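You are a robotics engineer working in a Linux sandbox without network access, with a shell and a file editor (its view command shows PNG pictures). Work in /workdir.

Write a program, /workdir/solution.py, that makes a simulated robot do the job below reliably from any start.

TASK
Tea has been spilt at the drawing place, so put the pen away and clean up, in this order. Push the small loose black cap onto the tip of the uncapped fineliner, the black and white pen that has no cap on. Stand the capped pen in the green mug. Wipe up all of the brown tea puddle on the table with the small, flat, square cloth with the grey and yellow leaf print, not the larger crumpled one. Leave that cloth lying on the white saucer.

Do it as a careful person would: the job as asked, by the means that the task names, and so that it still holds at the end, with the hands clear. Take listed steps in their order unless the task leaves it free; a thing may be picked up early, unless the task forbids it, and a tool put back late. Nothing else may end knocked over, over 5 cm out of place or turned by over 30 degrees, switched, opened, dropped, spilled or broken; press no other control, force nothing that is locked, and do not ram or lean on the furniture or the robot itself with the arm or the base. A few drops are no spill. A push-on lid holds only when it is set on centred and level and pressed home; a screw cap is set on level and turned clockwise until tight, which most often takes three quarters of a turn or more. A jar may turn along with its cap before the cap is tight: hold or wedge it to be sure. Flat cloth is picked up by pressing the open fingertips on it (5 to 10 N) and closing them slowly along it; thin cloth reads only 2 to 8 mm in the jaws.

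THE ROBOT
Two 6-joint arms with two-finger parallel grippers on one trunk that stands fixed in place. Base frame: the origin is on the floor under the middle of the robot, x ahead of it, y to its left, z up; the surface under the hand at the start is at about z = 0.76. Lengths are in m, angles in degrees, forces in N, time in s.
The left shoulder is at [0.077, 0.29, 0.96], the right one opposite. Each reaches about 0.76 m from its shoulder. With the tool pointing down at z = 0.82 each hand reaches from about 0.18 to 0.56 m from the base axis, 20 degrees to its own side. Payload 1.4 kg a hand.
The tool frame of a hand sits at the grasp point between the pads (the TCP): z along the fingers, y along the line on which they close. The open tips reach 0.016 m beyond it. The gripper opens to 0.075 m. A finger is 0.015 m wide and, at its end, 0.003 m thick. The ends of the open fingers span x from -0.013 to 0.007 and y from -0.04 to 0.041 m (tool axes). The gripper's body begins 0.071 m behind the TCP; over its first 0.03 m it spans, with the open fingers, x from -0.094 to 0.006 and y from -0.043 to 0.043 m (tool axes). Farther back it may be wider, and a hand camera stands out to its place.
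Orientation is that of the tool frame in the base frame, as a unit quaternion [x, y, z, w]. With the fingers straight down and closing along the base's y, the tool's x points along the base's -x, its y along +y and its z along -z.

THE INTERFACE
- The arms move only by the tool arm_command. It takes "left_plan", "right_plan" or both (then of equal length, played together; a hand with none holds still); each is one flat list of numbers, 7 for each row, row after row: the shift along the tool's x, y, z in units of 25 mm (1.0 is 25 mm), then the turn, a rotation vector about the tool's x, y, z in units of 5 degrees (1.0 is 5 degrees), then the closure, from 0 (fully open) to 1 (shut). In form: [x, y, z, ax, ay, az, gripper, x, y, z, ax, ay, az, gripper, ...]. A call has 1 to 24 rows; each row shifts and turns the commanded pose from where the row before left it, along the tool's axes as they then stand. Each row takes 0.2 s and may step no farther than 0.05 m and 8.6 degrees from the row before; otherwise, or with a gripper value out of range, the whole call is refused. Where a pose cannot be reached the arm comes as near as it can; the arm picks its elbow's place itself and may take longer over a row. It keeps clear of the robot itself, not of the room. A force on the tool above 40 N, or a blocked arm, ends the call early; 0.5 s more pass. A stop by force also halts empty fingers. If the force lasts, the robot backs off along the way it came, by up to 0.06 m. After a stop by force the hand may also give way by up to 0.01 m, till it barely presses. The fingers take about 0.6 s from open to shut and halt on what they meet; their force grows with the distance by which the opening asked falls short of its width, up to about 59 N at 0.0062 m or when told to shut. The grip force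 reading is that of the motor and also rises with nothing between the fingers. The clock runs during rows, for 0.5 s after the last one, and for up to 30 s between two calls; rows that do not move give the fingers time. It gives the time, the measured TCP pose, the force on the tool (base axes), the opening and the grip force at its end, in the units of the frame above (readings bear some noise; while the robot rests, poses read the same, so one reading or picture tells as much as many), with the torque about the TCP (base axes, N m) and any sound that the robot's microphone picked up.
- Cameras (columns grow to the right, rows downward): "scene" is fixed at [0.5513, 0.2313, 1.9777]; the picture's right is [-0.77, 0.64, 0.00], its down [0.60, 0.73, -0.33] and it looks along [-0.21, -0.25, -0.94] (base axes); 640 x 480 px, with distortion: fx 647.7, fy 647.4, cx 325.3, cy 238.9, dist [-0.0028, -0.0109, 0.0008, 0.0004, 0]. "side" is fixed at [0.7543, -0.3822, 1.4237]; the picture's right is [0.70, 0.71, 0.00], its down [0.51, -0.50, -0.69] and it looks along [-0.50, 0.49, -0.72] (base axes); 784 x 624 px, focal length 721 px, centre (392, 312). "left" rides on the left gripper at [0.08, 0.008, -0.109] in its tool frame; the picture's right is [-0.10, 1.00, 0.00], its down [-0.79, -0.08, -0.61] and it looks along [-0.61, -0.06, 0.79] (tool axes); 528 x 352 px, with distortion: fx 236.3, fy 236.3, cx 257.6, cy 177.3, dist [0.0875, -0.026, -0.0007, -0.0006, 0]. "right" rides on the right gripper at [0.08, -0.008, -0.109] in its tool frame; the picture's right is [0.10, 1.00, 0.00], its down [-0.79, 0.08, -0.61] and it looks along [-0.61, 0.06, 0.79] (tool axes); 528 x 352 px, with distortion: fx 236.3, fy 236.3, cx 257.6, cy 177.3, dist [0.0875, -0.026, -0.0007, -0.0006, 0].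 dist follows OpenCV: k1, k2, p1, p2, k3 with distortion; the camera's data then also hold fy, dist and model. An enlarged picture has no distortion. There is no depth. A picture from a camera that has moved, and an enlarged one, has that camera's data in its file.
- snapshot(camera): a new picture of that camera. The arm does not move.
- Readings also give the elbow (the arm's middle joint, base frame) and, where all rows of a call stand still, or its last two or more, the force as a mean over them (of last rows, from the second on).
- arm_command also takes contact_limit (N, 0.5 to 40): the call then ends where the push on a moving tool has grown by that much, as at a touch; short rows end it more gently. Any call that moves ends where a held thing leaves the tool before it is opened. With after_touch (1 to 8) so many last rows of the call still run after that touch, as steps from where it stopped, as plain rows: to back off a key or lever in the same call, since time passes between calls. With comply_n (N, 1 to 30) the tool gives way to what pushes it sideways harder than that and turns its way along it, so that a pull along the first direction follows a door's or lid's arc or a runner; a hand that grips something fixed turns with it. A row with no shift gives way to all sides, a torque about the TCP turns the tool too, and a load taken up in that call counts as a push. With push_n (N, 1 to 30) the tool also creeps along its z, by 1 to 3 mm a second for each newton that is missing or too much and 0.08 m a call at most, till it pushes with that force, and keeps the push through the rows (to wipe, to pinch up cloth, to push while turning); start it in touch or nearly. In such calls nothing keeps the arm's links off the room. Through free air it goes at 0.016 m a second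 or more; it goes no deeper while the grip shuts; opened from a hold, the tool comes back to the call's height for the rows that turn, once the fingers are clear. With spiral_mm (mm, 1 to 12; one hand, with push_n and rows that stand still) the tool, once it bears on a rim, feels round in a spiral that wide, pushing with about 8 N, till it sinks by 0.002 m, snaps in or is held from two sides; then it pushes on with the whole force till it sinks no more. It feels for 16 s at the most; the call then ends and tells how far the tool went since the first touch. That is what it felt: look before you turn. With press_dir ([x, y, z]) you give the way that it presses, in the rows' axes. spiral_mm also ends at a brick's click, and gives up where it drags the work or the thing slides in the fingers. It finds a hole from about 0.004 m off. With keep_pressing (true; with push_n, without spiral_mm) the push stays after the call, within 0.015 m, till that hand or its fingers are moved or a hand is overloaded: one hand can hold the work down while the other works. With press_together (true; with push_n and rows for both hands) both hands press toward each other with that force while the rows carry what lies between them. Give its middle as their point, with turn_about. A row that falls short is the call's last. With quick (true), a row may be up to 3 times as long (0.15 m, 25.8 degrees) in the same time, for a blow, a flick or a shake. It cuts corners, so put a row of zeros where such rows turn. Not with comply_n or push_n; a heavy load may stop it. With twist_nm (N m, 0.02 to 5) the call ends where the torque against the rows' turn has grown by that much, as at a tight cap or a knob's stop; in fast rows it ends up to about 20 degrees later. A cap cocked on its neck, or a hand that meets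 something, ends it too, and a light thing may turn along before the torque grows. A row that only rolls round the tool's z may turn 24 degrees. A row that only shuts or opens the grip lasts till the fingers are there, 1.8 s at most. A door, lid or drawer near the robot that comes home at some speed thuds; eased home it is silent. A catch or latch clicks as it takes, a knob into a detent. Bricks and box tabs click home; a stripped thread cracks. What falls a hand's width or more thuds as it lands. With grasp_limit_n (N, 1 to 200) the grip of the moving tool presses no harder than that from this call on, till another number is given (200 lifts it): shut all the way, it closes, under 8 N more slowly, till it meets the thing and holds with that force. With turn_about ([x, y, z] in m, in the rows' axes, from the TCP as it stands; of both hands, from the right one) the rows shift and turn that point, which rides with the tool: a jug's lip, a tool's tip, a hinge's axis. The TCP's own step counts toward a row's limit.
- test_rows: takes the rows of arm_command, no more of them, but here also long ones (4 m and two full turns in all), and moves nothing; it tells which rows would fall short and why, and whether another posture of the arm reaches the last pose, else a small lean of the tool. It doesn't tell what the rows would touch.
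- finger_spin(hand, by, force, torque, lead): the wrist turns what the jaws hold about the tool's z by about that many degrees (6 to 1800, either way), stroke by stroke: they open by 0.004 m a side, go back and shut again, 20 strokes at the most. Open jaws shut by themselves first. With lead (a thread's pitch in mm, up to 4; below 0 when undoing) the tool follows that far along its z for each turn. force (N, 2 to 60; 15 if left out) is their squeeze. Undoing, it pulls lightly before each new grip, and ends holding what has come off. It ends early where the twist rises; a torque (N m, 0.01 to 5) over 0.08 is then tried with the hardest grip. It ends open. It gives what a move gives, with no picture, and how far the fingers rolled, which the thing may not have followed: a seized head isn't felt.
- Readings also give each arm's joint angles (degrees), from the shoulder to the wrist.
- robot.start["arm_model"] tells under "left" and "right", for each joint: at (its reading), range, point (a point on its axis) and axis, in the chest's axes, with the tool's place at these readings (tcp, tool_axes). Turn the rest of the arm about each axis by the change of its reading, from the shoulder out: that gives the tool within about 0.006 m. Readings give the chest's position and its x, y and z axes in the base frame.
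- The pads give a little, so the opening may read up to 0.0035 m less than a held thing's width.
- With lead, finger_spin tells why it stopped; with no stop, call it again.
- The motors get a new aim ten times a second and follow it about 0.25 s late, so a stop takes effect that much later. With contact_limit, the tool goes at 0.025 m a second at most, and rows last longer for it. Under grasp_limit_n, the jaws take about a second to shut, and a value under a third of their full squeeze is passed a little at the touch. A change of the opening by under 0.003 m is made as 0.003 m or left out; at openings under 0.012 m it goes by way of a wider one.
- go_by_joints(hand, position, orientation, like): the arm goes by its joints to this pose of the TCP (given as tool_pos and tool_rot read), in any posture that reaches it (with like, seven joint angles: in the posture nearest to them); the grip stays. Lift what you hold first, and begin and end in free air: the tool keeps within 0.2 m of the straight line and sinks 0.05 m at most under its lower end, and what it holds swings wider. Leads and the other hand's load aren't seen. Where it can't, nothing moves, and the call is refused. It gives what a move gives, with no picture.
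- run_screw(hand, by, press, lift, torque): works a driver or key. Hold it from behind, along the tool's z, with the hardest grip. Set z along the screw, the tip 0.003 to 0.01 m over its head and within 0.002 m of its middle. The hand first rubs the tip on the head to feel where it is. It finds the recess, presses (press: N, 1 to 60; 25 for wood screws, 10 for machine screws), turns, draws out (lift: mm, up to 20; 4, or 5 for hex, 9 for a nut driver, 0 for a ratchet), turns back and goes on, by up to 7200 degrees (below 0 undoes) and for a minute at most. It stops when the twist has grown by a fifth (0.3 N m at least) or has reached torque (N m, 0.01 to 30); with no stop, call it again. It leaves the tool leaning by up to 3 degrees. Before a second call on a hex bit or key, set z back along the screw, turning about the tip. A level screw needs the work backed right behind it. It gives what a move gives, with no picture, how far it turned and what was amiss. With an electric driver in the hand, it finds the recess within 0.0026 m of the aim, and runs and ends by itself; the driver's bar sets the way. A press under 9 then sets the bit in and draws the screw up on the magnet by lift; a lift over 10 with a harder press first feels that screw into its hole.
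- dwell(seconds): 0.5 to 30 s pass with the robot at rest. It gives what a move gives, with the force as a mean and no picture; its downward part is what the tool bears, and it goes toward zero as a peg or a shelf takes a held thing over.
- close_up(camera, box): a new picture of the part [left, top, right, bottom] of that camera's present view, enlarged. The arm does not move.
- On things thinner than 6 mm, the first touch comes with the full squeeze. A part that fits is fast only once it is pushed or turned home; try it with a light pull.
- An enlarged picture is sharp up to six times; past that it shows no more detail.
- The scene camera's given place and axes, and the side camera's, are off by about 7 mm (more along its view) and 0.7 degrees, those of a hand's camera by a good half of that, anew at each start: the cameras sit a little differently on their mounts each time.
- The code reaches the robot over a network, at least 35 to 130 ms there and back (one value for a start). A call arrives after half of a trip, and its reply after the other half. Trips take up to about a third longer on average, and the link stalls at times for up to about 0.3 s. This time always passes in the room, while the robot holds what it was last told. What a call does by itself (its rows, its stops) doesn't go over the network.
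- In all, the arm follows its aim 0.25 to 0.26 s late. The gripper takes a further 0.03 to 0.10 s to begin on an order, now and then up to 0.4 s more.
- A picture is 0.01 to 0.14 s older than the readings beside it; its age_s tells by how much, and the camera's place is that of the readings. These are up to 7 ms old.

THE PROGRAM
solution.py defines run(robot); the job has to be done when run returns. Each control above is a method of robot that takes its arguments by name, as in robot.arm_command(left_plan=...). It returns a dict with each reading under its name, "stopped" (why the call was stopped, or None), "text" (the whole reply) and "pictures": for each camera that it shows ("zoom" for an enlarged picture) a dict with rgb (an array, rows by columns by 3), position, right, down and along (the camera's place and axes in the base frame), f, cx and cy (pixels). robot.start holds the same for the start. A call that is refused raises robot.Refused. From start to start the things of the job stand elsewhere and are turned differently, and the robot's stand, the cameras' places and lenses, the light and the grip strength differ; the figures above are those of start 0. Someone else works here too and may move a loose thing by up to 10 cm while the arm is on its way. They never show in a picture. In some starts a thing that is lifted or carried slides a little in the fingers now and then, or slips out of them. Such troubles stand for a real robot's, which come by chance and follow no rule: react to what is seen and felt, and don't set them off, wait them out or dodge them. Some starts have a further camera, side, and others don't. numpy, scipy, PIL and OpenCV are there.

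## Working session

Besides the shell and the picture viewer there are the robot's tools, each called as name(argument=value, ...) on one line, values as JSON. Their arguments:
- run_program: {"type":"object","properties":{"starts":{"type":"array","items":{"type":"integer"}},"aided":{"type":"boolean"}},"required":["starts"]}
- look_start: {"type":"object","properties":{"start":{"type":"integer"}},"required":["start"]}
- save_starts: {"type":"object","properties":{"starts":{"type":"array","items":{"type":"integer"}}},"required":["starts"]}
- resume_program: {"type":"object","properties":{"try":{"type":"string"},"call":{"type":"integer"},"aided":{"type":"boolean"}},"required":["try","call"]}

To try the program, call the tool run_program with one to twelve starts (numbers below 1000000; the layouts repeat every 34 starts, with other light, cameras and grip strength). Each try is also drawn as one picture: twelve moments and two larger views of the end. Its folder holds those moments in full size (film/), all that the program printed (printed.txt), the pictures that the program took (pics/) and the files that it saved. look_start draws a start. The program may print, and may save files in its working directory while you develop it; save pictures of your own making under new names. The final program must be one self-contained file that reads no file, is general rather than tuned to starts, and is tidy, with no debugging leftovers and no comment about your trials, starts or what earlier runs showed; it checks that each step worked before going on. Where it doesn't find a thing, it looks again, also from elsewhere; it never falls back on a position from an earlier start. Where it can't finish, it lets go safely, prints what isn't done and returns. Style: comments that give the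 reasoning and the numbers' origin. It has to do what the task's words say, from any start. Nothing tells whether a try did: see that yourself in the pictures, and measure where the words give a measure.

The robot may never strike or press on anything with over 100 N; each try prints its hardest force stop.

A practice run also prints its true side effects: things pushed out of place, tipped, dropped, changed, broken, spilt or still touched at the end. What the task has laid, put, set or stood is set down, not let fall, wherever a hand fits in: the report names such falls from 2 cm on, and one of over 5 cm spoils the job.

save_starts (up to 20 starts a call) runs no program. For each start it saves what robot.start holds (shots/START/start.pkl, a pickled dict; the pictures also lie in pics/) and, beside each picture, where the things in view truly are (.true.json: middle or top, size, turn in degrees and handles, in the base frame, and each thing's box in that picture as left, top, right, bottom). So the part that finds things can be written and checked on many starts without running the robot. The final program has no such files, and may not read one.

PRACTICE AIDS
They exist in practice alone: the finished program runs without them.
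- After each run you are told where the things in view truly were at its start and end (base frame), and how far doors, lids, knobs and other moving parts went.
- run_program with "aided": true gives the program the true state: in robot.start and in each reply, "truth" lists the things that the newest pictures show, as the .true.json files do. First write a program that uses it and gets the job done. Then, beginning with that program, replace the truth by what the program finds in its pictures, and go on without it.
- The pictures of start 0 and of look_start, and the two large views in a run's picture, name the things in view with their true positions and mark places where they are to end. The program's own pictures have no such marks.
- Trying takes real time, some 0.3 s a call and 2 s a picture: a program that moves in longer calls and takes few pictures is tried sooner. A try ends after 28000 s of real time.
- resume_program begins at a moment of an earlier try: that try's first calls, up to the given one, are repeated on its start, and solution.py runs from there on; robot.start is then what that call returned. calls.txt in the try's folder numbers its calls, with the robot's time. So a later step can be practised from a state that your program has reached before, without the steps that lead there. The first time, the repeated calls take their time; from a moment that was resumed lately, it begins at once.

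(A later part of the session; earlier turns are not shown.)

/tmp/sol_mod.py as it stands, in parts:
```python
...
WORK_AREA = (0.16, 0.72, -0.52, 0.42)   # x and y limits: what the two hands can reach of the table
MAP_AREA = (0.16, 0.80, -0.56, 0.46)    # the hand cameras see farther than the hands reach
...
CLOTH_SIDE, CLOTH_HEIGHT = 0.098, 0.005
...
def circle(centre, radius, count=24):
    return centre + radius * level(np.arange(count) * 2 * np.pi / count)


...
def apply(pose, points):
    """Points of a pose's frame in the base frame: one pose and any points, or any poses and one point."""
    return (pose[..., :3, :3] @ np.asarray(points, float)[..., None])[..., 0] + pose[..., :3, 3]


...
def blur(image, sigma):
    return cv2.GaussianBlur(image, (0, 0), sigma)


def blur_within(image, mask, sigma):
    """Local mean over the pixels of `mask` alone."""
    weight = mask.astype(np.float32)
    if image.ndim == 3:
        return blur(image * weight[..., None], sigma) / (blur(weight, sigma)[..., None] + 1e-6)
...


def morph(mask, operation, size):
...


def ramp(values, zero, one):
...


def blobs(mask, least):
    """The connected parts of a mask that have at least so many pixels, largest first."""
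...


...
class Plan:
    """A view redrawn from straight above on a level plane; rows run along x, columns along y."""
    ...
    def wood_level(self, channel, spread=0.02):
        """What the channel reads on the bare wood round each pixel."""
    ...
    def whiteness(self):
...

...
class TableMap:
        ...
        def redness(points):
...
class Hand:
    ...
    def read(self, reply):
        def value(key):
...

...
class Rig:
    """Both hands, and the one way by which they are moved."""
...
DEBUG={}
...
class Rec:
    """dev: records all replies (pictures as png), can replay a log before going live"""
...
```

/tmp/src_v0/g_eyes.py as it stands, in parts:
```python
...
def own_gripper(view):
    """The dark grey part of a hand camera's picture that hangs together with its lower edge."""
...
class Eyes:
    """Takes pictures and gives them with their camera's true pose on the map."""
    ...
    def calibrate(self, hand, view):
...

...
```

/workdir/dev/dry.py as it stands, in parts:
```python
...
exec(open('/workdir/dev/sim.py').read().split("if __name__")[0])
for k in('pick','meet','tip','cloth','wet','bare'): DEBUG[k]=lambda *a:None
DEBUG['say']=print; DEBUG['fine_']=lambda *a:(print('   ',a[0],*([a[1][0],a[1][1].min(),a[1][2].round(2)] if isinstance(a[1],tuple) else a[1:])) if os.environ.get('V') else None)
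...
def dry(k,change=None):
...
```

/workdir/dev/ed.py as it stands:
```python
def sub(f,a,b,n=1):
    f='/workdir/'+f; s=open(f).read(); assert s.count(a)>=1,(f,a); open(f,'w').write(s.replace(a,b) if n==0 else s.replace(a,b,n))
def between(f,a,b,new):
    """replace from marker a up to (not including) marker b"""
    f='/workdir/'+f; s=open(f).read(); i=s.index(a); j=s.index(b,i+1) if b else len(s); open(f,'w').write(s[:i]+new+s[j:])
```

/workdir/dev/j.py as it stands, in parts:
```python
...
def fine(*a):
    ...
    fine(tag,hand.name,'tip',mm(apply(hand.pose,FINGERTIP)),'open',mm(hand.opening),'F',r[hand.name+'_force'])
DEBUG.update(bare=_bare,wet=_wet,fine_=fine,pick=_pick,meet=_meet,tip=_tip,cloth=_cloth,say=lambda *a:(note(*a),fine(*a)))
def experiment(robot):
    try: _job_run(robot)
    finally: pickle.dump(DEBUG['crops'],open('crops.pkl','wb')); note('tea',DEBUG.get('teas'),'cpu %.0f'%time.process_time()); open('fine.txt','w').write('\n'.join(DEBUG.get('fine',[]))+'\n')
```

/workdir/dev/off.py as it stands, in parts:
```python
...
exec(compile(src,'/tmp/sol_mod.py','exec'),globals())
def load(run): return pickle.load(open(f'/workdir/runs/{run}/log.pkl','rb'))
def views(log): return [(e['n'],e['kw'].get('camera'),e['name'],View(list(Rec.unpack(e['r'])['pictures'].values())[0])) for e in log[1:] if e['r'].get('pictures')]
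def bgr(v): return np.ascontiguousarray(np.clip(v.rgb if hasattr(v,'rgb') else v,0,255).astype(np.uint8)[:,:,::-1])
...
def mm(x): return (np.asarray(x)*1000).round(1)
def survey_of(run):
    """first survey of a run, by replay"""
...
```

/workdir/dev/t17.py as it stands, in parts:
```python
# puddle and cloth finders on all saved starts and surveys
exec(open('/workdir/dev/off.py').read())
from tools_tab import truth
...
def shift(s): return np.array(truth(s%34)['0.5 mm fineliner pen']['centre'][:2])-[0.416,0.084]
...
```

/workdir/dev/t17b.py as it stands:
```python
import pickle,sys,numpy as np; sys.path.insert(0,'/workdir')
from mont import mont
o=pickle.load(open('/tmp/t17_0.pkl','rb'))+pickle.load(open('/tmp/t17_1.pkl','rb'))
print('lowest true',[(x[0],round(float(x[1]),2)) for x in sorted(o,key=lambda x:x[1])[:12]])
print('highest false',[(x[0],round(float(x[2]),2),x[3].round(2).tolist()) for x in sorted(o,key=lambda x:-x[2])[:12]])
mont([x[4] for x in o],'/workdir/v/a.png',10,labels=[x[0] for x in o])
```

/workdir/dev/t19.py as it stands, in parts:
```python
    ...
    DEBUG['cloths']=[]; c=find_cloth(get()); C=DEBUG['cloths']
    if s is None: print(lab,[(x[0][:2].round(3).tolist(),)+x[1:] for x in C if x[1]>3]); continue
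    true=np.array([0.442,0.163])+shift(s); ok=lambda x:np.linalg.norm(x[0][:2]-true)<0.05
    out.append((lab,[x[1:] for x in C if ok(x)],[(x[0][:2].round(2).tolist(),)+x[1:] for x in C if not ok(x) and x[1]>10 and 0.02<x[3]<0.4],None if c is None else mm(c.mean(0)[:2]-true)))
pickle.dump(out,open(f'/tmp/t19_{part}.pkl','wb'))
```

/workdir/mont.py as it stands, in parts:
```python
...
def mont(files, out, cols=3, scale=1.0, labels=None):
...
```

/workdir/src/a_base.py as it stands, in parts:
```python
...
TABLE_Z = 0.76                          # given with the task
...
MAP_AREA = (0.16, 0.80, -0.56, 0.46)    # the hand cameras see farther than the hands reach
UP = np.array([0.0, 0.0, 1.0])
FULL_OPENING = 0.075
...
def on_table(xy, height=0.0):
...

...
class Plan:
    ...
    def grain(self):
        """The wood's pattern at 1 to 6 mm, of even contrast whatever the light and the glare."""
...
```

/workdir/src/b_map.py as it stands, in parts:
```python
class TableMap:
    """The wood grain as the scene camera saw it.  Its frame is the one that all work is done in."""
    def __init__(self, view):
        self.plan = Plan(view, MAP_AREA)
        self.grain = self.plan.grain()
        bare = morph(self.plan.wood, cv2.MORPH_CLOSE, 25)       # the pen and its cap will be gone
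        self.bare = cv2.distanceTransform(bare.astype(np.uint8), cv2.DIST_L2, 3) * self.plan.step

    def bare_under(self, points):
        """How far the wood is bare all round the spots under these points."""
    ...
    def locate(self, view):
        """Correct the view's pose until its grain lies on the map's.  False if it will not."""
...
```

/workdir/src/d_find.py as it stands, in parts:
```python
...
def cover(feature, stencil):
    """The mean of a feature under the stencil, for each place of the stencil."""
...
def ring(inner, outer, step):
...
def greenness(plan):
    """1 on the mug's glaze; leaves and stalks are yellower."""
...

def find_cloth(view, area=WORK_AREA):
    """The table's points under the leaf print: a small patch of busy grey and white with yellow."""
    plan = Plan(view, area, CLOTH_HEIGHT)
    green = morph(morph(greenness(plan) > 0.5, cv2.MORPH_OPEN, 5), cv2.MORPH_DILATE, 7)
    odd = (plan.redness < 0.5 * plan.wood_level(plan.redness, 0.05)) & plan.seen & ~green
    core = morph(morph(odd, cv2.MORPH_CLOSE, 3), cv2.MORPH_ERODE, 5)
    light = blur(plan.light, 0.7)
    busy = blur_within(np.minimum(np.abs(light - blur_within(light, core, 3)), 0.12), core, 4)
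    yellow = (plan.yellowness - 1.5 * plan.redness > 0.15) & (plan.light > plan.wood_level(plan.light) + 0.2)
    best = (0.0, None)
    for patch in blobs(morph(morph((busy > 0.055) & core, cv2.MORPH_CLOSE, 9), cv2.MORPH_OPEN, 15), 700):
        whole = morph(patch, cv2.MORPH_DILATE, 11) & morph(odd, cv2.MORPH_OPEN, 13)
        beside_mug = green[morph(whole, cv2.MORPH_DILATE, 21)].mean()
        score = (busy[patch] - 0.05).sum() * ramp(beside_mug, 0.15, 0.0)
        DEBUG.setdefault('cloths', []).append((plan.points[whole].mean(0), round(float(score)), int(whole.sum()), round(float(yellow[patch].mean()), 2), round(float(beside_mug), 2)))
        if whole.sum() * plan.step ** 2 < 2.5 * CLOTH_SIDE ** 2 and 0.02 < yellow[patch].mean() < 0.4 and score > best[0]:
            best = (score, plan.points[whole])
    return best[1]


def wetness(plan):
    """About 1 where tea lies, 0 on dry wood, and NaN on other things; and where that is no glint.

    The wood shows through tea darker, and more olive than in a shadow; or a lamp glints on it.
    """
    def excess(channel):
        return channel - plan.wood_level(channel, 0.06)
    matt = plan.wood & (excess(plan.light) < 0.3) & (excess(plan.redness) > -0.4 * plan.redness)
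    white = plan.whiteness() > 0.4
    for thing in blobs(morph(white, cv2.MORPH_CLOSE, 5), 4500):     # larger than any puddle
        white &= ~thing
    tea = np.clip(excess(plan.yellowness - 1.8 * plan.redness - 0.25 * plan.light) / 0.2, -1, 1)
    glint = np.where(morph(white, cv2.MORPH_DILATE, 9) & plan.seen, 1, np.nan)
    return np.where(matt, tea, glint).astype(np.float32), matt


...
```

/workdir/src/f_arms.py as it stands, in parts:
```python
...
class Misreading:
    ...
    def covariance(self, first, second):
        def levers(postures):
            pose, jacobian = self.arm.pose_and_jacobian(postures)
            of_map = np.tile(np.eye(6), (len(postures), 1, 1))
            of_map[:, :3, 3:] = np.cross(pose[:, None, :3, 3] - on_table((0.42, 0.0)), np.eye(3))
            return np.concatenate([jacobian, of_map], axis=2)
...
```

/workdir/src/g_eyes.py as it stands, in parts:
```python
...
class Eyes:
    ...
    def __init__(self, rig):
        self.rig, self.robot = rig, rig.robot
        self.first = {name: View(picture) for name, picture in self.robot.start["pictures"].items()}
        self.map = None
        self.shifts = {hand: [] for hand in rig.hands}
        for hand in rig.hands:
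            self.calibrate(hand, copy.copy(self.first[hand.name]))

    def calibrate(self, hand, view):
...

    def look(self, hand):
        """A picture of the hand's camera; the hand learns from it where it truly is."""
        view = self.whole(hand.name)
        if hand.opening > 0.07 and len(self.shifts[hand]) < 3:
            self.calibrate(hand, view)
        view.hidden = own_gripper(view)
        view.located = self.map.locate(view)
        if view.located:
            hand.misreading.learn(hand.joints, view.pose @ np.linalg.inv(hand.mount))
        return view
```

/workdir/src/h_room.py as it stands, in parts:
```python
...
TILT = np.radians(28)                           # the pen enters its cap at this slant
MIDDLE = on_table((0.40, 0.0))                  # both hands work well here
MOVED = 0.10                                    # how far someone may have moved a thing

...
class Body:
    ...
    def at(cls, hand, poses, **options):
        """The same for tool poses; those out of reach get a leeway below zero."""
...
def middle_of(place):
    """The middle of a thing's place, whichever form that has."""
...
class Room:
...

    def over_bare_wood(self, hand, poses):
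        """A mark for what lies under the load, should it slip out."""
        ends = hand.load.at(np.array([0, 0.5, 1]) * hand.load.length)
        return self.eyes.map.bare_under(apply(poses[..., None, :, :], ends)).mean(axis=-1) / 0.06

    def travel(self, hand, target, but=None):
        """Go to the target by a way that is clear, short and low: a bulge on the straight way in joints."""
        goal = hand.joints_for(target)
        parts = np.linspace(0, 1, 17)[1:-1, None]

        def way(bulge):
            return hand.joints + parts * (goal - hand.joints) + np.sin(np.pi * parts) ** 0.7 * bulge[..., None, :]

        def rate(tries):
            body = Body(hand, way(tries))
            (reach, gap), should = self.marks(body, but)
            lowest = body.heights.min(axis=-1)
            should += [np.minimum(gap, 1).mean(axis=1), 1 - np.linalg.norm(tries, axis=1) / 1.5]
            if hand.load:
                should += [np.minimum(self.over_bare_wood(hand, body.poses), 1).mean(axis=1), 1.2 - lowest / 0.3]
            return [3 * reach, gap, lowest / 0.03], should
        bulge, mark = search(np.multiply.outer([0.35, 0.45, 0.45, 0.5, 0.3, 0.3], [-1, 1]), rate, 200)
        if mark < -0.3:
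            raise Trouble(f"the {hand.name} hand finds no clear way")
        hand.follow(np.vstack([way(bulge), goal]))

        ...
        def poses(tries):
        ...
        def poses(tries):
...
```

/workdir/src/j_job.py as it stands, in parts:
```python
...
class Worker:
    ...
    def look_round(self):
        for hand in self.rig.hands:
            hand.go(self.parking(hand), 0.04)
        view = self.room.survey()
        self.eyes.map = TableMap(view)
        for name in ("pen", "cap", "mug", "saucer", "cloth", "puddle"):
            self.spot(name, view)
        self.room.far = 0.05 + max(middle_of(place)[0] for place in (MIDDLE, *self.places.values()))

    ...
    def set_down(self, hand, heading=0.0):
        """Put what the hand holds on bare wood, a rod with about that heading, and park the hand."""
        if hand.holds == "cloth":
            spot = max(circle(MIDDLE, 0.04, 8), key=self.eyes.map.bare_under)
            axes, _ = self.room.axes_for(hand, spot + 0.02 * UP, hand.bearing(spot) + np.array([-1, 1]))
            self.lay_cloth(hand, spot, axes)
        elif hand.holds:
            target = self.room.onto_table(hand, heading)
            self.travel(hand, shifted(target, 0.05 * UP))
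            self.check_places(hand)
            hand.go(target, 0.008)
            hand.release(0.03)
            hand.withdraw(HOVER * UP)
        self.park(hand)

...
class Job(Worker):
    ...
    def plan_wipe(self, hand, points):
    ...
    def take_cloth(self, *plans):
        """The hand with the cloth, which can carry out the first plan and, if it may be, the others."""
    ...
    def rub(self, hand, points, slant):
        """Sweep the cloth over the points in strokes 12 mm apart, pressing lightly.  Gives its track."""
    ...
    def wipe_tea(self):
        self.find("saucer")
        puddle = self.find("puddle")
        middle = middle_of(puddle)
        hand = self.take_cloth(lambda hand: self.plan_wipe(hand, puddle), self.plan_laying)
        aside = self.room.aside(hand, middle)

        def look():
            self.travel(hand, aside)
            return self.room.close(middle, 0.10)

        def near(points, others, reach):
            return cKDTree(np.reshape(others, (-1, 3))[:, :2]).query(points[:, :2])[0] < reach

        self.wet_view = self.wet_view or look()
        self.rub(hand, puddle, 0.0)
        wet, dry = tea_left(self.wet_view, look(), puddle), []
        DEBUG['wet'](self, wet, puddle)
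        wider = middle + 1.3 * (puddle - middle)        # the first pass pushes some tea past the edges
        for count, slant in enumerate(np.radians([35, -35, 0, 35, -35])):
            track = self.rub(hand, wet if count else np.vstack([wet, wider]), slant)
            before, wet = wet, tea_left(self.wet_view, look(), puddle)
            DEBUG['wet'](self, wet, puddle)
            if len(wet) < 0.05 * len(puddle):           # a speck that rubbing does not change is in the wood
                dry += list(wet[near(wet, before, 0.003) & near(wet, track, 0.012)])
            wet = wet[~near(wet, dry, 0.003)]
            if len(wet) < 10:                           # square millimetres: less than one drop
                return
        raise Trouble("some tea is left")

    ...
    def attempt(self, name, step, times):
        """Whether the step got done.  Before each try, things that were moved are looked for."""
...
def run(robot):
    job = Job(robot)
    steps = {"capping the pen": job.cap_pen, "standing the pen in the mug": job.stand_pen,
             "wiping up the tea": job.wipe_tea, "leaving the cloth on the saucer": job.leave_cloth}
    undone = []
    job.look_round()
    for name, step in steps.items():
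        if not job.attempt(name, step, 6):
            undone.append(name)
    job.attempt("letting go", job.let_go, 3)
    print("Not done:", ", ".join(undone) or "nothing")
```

```bash
cd /workdir && python3 - <<'E'
exec(open('/workdir/dev/ed.py').read())
sub('src/d_find.py','''    for thing in blobs(morph(white, cv2.MORPH_CLOSE, 5), 4500):     # larger than any puddle
        white &= ~thing
''','''    for patch in blobs(morph(white, cv2.MORPH_CLOSE, 5), 300):      # too large or too coloured for a glint?
        if patch.sum() > 4500 or np.median(plan.warmth[patch]) > 0.35 * np.median(plan.warmth[matt]):
            white &= ~patch
''')
between('src/d_find.py','def find_cloth','def wetness','''def find_cloth(view, area=WORK_AREA):
    """The table's points under the leaf print: a patch full of grey strokes, with some yellow."""
    plan = Plan(view, area, CLOTH_HEIGHT)
    green = morph(morph(greenness(plan) > 0.5, cv2.MORPH_OPEN, 5), cv2.MORPH_DILATE, 7)
    odd = (plan.redness < 0.5 * plan.wood_level(plan.redness, 0.05)) & plan.seen & ~green
    core = morph(morph(odd, cv2.MORPH_CLOSE, 3), cv2.MORPH_ERODE, 3)
    light = blur(plan.light, 0.6)
    grey = ramp(plan.warmth / plan.wood_level(plan.warmth, 0.05), 0.5, 0.3)
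    strokes = ramp(morph_close(light, 7) - light, 0.04, 0.2) * grey * core
    busy = blur(strokes, 5)
    yellow = (plan.yellowness - 1.5 * plan.redness > 0.12) & (plan.light > plan.wood_level(plan.light) + 0.2)
    best = (0.0, None)
    for patch in blobs(morph(morph(busy > 0.16, cv2.MORPH_CLOSE, 15), cv2.MORPH_OPEN, 17), 700):
        whole = morph(patch, cv2.MORPH_DILATE, 11) & morph(odd, cv2.MORPH_OPEN, 13)
        beside_mug = green[morph(patch, cv2.MORPH_DILATE, 31)].mean()
        score = strokes[patch].sum() * ramp(beside_mug, 0.15, 0.0) * ramp(yellow[patch].mean(), 0.0, 0.02)
        DEBUG.setdefault('cloths', []).append((plan.points[patch].mean(0), round(float(score)), int(whole.sum()), round(float(yellow[patch].mean()), 2), round(float(beside_mug), 2)))
        if whole.sum() * plan.step ** 2 < 2.5 * CLOTH_SIDE ** 2 and score > best[0]:
            best = (score, plan.points[whole])
    return best[1]


'''.replace('morph_close(light, 7)','cv2.morphologyEx(light, cv2.MORPH_CLOSE, np.ones((7, 7)))'))
sub('dev/t19.py',"if x[1]>3]","if x[1]>60]")
sub('dev/t19.py'," and x[1]>10 and 0.02<x[3]<0.4]"," and x[1]>10]")
E
cat > dev/t19b.py <<'E'
import pickle,numpy as np
o=pickle.load(open('/tmp/t19_0.pkl','rb'))+pickle.load(open('/tmp/t19_1.pkl','rb'))
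S=[x for x in o if '_' in x[0]]
print('surveys lowest',sorted((x[1][0] if x[1] else (0,),x[0]) for x in S)[:6])
print('starts',sorted(x[1][0][0] if x[1] else 0 for x in o if '_' not in x[0])[:24])
print('false',sorted([(y[1],x[0],y[0]) for x in o for y in x[2]])[::-1][:10])
print('false in surveys',sorted([(y[1],x[0],y[0]) for x in S for y in x[2]])[::-1][:6])
print('err',[x[3].tolist() for x in S if x[3] is not None][:20])
E
(python3 dev/t17.py 0 & python3 dev/t17.py 1; wait); python3 dev/t17b.py; (python3 dev/t19.py 0 & python3 dev/t19.py 1; wait); python3 dev/t19b.py
```

```text
lowest true [('218', 0.06), ('219', 0.34), ('35', 0.36), ('020_103', 0.39), ('14', 0.46), ('39', 0.46), ('28', 0.46), ('239', 0.47), ('202', 0.48), ('205', 0.48), ('18', 0.49), ('19', 0.49)]
highest false [('20', 0.28, [0.44, -0.17]), ('6', 0.26, [0.43, -0.17]), ('210', 0.26, [0.46, -0.16]), ('019_7', 0.26, [0.5, -0.18]), ('018_7', 0.26, [0.5, -0.18]), ('201', 0.24, [0.46, -0.18]), ('020_108', 0.23, [0.46, -0.16]), ('221', 0.22, [0.32, 0.03]), ('24', 0.21, [0.32, 0.02]), ('236', 0.2, [0.3, 0.03]), ('8', 0.19, [0.31, 0.04]), ('5', 0.18, [0.5, -0.16])]
020_102e [([0.321, -0.182], 2186, 7705, 0.19, 0.0), ([0.459, 0.288], 459, 2598, 0.06, 0.0)]
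020_104e [([0.445, -0.233], 2146, 7534, 0.09, 0.0)]
020_106e [([0.342, -0.11], 2243, 7644, 0.08, 0.0), ([0.455, 0.29], 478, 2578, 0.02, 0.0), ([0.639, 0.15], 231, 1225, 0.04, 0.0)]
020_108e [([0.349, -0.075], 1798, 7209, 0.17, 0.0), ([0.469, 0.344], 531, 2868, 0.12, 0.0), ([0.468, -0.21], 98, 2416, 0.02, 0.13)]
020_101e [([0.38, -0.166], 2315, 7520, 0.14, 0.0), ([0.454, 0.352], 314, 2047, 0.08, 0.0)]
020_103e [([0.358, -0.036], 1027, 4037, 0.02, 0.0)]
020_105e [([0.395, -0.327], 2230, 8078, 0.11, 0.0)]
020_107e [([0.348, -0.214], 1915, 6923, 0.11, 0.0)]
surveys lowest [((2024, 8364, 0.12, 0.0), '018_7'), ((2027, 8363, 0.12, 0.0), '019_7'), ((2054, 8354, 0.13, 0.0), '020_105'), ((2194, 8717, 0.2, 0.0), '019_9'), ((2194, 8718, 0.2, 0.0), '018_9'), ((2261, 8166, 0.13, 0.0), '020_103')]
starts [0, 0, 0, 14, 44, 105, 112, 138, 210, 409, 479, 551, 662, 727, 759, 980, 1077, 1107, 1136, 1177, 1184, 1196, 1234, 1276]
false [(626, '16', [0.49, 0.28]), (601, '020_108', [0.47, 0.34]), (573, '219', [0.41, 0.31]), (565, '220', [0.5, 0.28]), (562, '34', [0.46, 0.3]), (552, '26', [0.5, 0.33]), (550, '222', [0.52, 0.28]), (505, '218', [0.42, 0.33]), (482, '29', [0.53, 0.23]), (456, '020_102', [0.46, 0.29])]
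false in surveys [(601, '020_108', [0.47, 0.34]), (456, '020_102', [0.46, 0.29]), (433, '020_106', [0.45, 0.29]), (411, '020_101', [0.46, 0.35]), (408, '020_107', [0.45, 0.29]), (347, '018_2', [0.44, 0.33])]
err [[-3.4, 3.0], [7.5, -2.5], [-3.8, 4.7], [6.3, -1.1], [12.9, 9.4], [6.4, -1.1], [8.9, 9.7], [1.0, 8.8], [8.6, -16.0], [-2.3, 3.5], [-3.7, -5.5], [-7.5, -13.2], [-14.3, -3.3], [-9.9, 10.0], [-14.4, -3.3], [-9.9, 10.0], [7.1, -2.1], [24.3, -9.4], [8.8, -7.8], [16.9, 2.0]]
```

```bash
cd /workdir && python3 - <<'E'
exec(open('/workdir/dev/ed.py').read())
between('src/d_find.py','    best = (0.0, None)\n    for patch in blobs(morph(morph(busy','def wetness','''    white_around = cover(plan.whiteness(), ring(0.068, 0.085, plan.step))       # as round a picture on paper
    best = (250, None)
    for patch in blobs(morph(morph(busy > 0.16, cv2.MORPH_CLOSE, 15), cv2.MORPH_OPEN, 17), 700):
        whole = morph(patch, cv2.MORPH_DILATE, 11) & morph(odd, cv2.MORPH_OPEN, 13)
        beside_mug = green[morph(patch, cv2.MORPH_DILATE, 31)].mean()
        score = strokes[patch].sum() * ramp(yellow[patch].mean(), -0.02, 0.03)
        score *= ramp(beside_mug, 0.15, 0.0) * ramp(np.median(white_around[patch]), 0.45, 0.25)
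        DEBUG.setdefault('cloths', []).append((plan.points[patch].mean(0), round(float(score)), int(whole.sum()), round(float(yellow[patch].mean()), 2), round(float(np.median(white_around[patch])), 2)))
        if whole.sum() * plan.step ** 2 < 2.5 * CLOTH_SIDE ** 2 and score > best[0]:
            best = (score, plan.points[whole])
    return best[1]


''')
sub('dev/t19b.py',"print('err',[x[3].tolist() for x in S if x[3] is not None][:20])","print('white around',sorted(x[1][0][3] for x in o if x[1])[-8:])")
E
(python3 dev/t19.py 0 & python3 dev/t19.py 1; wait); python3 dev/t19b.py
```

```text
020_102e [([0.321, -0.182], 1835, 7705, 0.19, 0.28)]
020_104e [([0.445, -0.233], 1953, 7534, 0.09, 0.27), ([0.243, 0.025], 156, 1892, 0.0, 0.02)]
020_106e [([0.342, -0.11], 1955, 7644, 0.08, 0.28), ([0.455, 0.29], 79, 2578, 0.02, 0.41), ([0.639, 0.15], 231, 1225, 0.04, 0.0)]
020_108e [([0.349, -0.075], 1521, 7209, 0.17, 0.28), ([0.469, 0.344], 273, 2868, 0.12, 0.35), ([0.468, -0.21], 81, 2416, 0.02, 0.04)]
020_101e [([0.38, -0.166], 2160, 7520, 0.14, 0.26), ([0.511, -0.145], 201, 2505, 0.0, 0.11)]
020_103e [([0.358, -0.036], 840, 4037, 0.02, 0.02)]
020_105e [([0.395, -0.327], 2136, 8078, 0.11, 0.26), ([0.235, -0.232], 222, 2565, 0.0, 0.04)]
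020_107e [([0.348, -0.214], 1775, 6923, 0.11, 0.26)]
surveys lowest [((2024, 8364, 0.12, 0.25), '018_7'), ((2027, 8363, 0.12, 0.25), '019_7'), ((2054, 8354, 0.13, 0.25), '020_105'), ((2126, 8166, 0.13, 0.26), '020_103'), ((2194, 8717, 0.2, 0.24), '019_9'), ((2194, 8718, 0.2, 0.24), '018_9')]
starts [0, 0, 0, 80, 110, 123, 130, 155, 164, 320, 374, 422, 423, 477, 727, 810, 973, 1055, 1065, 1107, 1125, 1177, 1184, 1227]
false [(280, '210', [0.21, -0.08]), (262, '15', [0.46, -0.09]), (261, '21', [0.23, -0.25]), (260, '228', [0.43, 0.28]), (235, '16', [0.49, 0.28]), (232, '219', [0.36, -0.12]), (230, '21', [0.29, 0.2]), (225, '229', [0.25, 0.12]), (224, '233', [0.42, -0.35]), (222, '224', [0.37, -0.25])]
false in surveys [(217, '020_106', [0.64, 0.15]), (192, '020_105', [0.23, -0.23]), (151, '020_104', [0.24, 0.02]), (148, '020_107', [0.7, -0.06]), (110, '018_2', [0.69, -0.03]), (108, '019_12', [0.67, -0.0])]
white around [0.31, 0.32, 0.33, 0.34, 0.35, 0.35, 0.39, 0.4]
```

```bash
cd /workdir && python3 - <<'E'
exec(open('/workdir/dev/ed.py').read())
sub('src/d_find.py','    best = (250, None)','    best = (330, None)                  # the print scores 800 even when crumpled')
sub('src/b_map.py','''        bare = morph(self.plan.wood, cv2.MORPH_CLOSE, 25)       # the pen and its cap will be gone
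''','''        bare = morph(self.plan.wood, cv2.MORPH_CLOSE, 25)       # the pen and its cap will be gone
        bare &= ~morph(self.plan.light > self.plan.wood_level(self.plan.light, 0.06) + 0.35, cv2.MORPH_OPEN, 15)
''')
# start views
sub('src/g_eyes.py','''        for hand in rig.hands:
            self.calibrate(hand, copy.copy(self.first[hand.name]))
''','''        self.first_postures = {hand: hand.joints for hand in rig.hands}
        for hand in rig.hands:
            self.calibrate(hand, self.first[hand.name])
''')
between('src/g_eyes.py','    def look(self, hand):',None,'''    def draw_map(self, view):
        self.map = TableMap(view)
        for hand, joints in self.first_postures.items():
            self.learn(hand, joints, copy.copy(self.first[hand.name]))

    def learn(self, hand, joints, view):
        """From its camera's view in that posture, the hand learns where it truly was."""
        view.hidden = own_gripper(view)
        view.located = self.map.locate(view)
        DEBUG['located'](hand, view)
        if view.located:
            hand.misreading.learn(joints, view.pose @ np.linalg.inv(hand.mount))

    def look(self, hand):
        view = self.whole(hand.name)
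        if hand.opening > 0.07 and len(self.shifts[hand]) < 3:
            self.calibrate(hand, view)
        self.learn(hand, hand.joints, view)
        return view
''')
sub('src/j_job.py',"        self.eyes.map = TableMap(view)\n","        self.eyes.draw_map(view)\n")
between('src/h_room.py','    def over_bare_wood','    def travel','''    def free_under(self, points):
        """How far the table is bare and dry all round the spots under these points."""
        free = self.eyes.map.bare_under(points)
        for name, place in self.places.items():
            radius = 0.02 if name == "cap" else 0.055
            free = np.minimum(free, np.linalg.norm((points - middle_of(place))[..., :2], axis=-1) - radius)
        return np.maximum(free, 0)

    def over_bare_wood(self, hand, poses):
        """A mark for what lies under the load, should it slip out."""
        ends = hand.load.at(np.array([0, 0.5, 1]) * hand.load.length)
        return self.free_under(apply(poses[..., None, :, :], ends)).mean(axis=-1) / 0.06

''')
sub('src/j_job.py',"            spot = max(circle(MIDDLE, 0.04, 8), key=self.eyes.map.bare_under)\n","""            spots = np.vstack([circle(MIDDLE, radius) for radius in (0.02, 0.04, 0.06, 0.08)])
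            spot = spots[np.argmax(self.room.free_under(spots) - 0.2 * np.linalg.norm(spots - MIDDLE, axis=1))]
""")
sub('src/j_job.py','''        hand = self.take_cloth(lambda hand: self.plan_wipe(hand, puddle), self.plan_laying)
        aside = self.room.aside(hand, middle)
''','''        hand = self.take_cloth(lambda hand: self.plan_wipe(hand, middle + 0.3 * (puddle - middle)),
                               lambda hand: self.plan_wipe(hand, puddle), self.plan_laying)
        aside = self.room.aside(hand, middle)
''')
sub('src/j_job.py','''        self.wet_view = self.wet_view or look()
        self.rub(hand, puddle, 0.0)
''','''        if not self.wet_view:
            self.wet_view = look()
            self.spot("puddle", self.wet_view)          # it has had time to spread
            puddle = self.places["puddle"]
        self.rub(hand, puddle, 0.0)
''')
sub('src/j_job.py','''    for name, step in steps.items():
        if not job.attempt(name, step, 6):
''','''    for name, step in steps.items():
        if (undone and step == job.stand_pen) or not job.attempt(name, step, 6):
''')
sub('dev/j.py',"DEBUG.update(bare=_bare,","DEBUG.update(located=lambda h,v:(v.located or fine('NOT located',h.name,DEBUG.get('locate')),DEBUG.setdefault('locs',[]).append(DEBUG.get('locate'))),bare=_bare,")
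sub('dev/j.py',"; open('fine.txt'","; fine(DEBUG.get('locs')); open('fine.txt'")
sub('dev/dry.py',"for k in('pick',","for k in('located','pick',")
sub('dev/off.py',"def load(run)","DEBUG['located']=lambda *a:None\ndef load(run)")
E
cat > dev/t20.py <<'E'
# start views located? tea_left on old runs
exec(open('/workdir/dev/off.py').read())
ims=[];lab=[]
for run in sys.argv[1:]:
    log=load(run); rec=Rec(None,log,10**6); rig=Rig(rec); eyes=Eyes(rig); o=[]
    DEBUG['located']=lambda h,v:o.append((v.located,DEBUG['locate']))
    eyes.draw_map(survey_of(run))
    print(run,o,[mm(h.misreading.errors[0]) if h.misreading.errors else None for h in rig.hands])
    ims.append(cv2.resize(cv2.addWeighted(bgr(eyes.map.plan.rgb),0.7,np.dstack([(eyes.map.bare>0).astype(np.uint8)*255]*3)*np.uint8([1,0,0]),0.3,0),None,fx=0.41,fy=0.41)); lab.append(run)
mont(ims,'/workdir/v/a.png',3,labels=lab)
E
python3 dev/t20.py 020_start10{1,2,3,4,5,6,7,8} 018_start7
```

```text
020_start101 [(True, (493, 815)), (True, (616, 760))] [array([  9.7,   7. ,   0.1,   7.9, -11.9, -72.7]), array([ 14.9,  -4.4,  -2. , -56.7,  51.7,  -5.8])]
020_start102 [(True, (473, 647)), (True, (813, 1037))] [array([  7.3,   2.8,  -0.8,  16. ,  -0.6, -15.6]), array([ -1.5,   4.8,   4. ,  52.8, -37.8,   7.9])]
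020_start103 [(True, (302, 510)), (True, (730, 892))] [array([  6.4,   0.9,  -3.6, -16.9,  35.9, -75.6]), array([  3.7,   7.1,  -3.7, -41.8,  11.2,   2.7])]
020_start104 [(True, (503, 687)), (True, (646, 858))] [array([29.3,  2. , -4.6, 88.7, 19.5, -1.9]), array([ 18.2,  -6.3,  -0.4,  -8. ,   1.1, -29.9])]
020_start105 [(True, (460, 702)), (True, (690, 948))] [array([ 11.7, -19.5,  -4. ,   9.7, -46.1,  15.2]), array([  9.6, -12.2,  -3.8,   1.6, -15.8, -30.3])]
020_start106 [(True, (490, 616)), (True, (757, 939))] [array([ 11.4,  -6.8,  -2.3,  15.9, -27.1, -26.7]), array([ 11.9, -12.5,   0.2, -38.1,  15.1, -65.7])]
020_start107 [(True, (154, 211)), (True, (954, 1221))] [array([ 0.5,  0.5, -2.1,  1.6, 13.7,  9.1]), array([ 0.4, -1.7, -2.5, -4.6, 36.1, 63.1])]
020_start108 [(True, (388, 554)), (True, (533, 670))] [array([ 20. ,   5.6,   1.5,  51.3,  20.8, -39.6]), array([ 18.9,   0.7,  -0.8,  -9.8, -63.6,  38.7])]
018_start7 [(True, (150, 251)), (True, (749, 1045))] [array([  9.4,  -4.7,  -4.7,  -2.2, -26.6,   1.1]), array([  6.9,   3.2,  -3.8,  10.8, -32.3, -31.4])]
```

View /workdir/v/a.png

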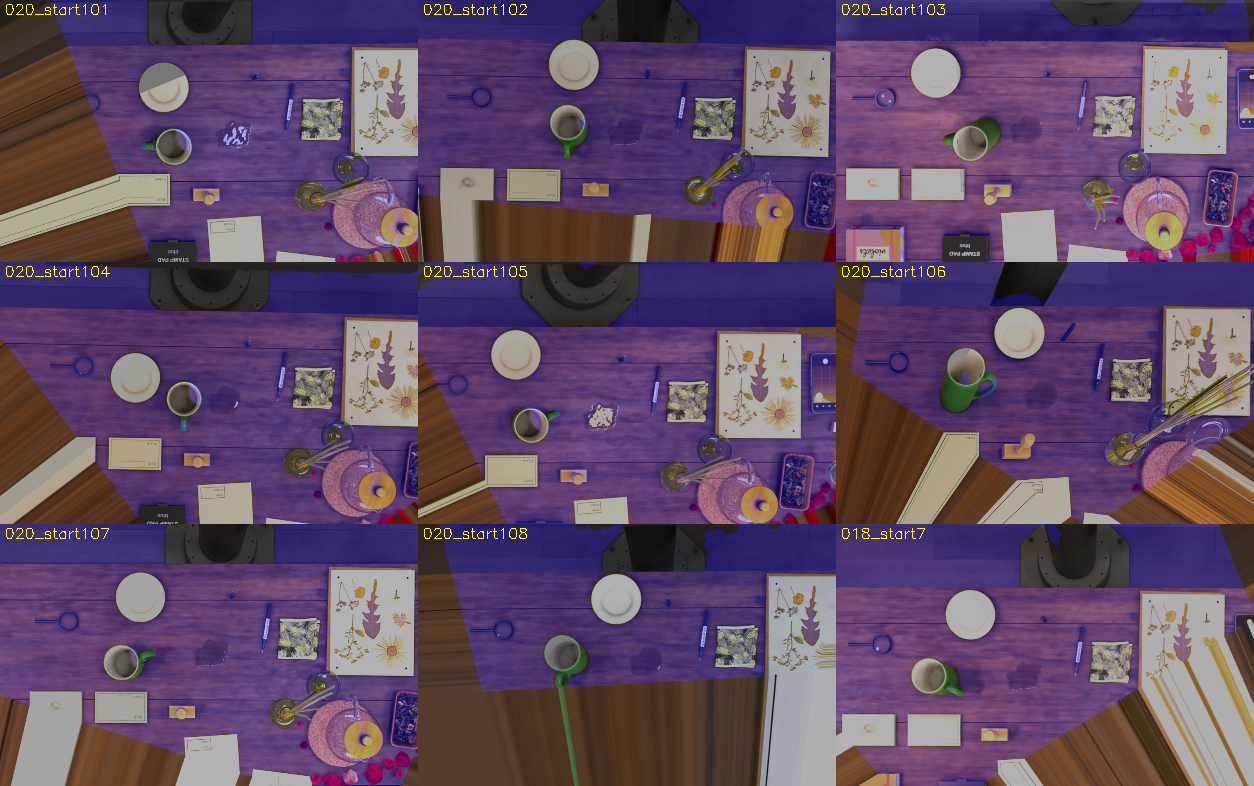

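```bash
cd /workdir && cat > dev/t21.py <<'E'
exec(open('/workdir/dev/t17.py').read().split('out=[]')[0])
R=[]
for lab,s,get in items:
    p=Plan(get(),MAP_AREA,step=0.002); sh=shift(s); x=p.points[...,0]-sh[0]; y=p.points[...,1]
    tab=p.wood&(x>0.29)&(abs(y)<0.4); fl=p.wood&(x<0.23)&(abs(y)<0.4); L=blur_within(p.light,p.wood,4); ref=np.median(p.light[p.wood&(p.points[...,0]>0.33)])
    rr=blur_within(p.redness,p.wood,4)/np.median(p.redness[p.wood&(p.points[...,0]>0.33)])
    if fl.sum()>100: R.append([np.percentile(L[tab],3)-ref,np.percentile(L[fl],90)-ref,np.percentile(rr[tab],5),np.percentile(rr[fl],90)])
print(np.percentile(R,[0,10,50,90,100],axis=0).round(2))
E
python3 dev/t21.py 0
```

```text
[[-0.42 -1.09  0.71  0.5 ]
 [-0.36 -0.4   0.76  0.54]
 [-0.3  -0.27  0.8   0.61]
 [-0.26 -0.2   0.84  0.7 ]
 [-0.23 -0.05  0.88  0.92]]
```

```bash
cd /workdir && python3 - <<'E'
exec(open('/workdir/dev/ed.py').read())
between('src/b_map.py','        self.plan = Plan(view, MAP_AREA)','        self.bare = cv2','''        self.plan = plan = Plan(view, MAP_AREA)
        self.grain = plan.grain()
        near = plan.wood & (np.linalg.norm(plan.points - MIDDLE, axis=2) < 0.15)
        lighter, redder = (blur(channel, 2) - np.median(channel[near]) for channel in (plan.light, plan.redness))
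        bare = morph(plan.wood, cv2.MORPH_CLOSE, 25)                            # the pen and its cap will be gone
        bare &= ~morph(lighter > 0.45, cv2.MORPH_OPEN, 15)                      # things of paler wood
        bare &= ~morph((lighter < 0) & (redder < -0.3 * plan.redness), cv2.MORPH_OPEN, 25)      # the floor
''')
sub('src/h_room.py',"MIDDLE = on_table((0.40, 0.0))                  # both hands work well here\n","")
sub('src/a_base.py',"UP = np.array","MIDDLE = np.array([0.40, 0.0, TABLE_Z])  # both hands work well here\nUP = np.array")
sub('src/f_arms.py',"on_table((0.42, 0.0))","MIDDLE")
E
python3 dev/t20.py 020_start10{1,2,3,4,5,6,7,8} 018_start7 >/dev/null; python3 dev/dry.py 2 1; python3 dev/build.py
```

```text
2 ['True 5', 'True 2', 'True 9', 'True 1', 'True 0']
1 ['True 6', 'True 2', 'True 9', 'True 1', 'True 0']
```

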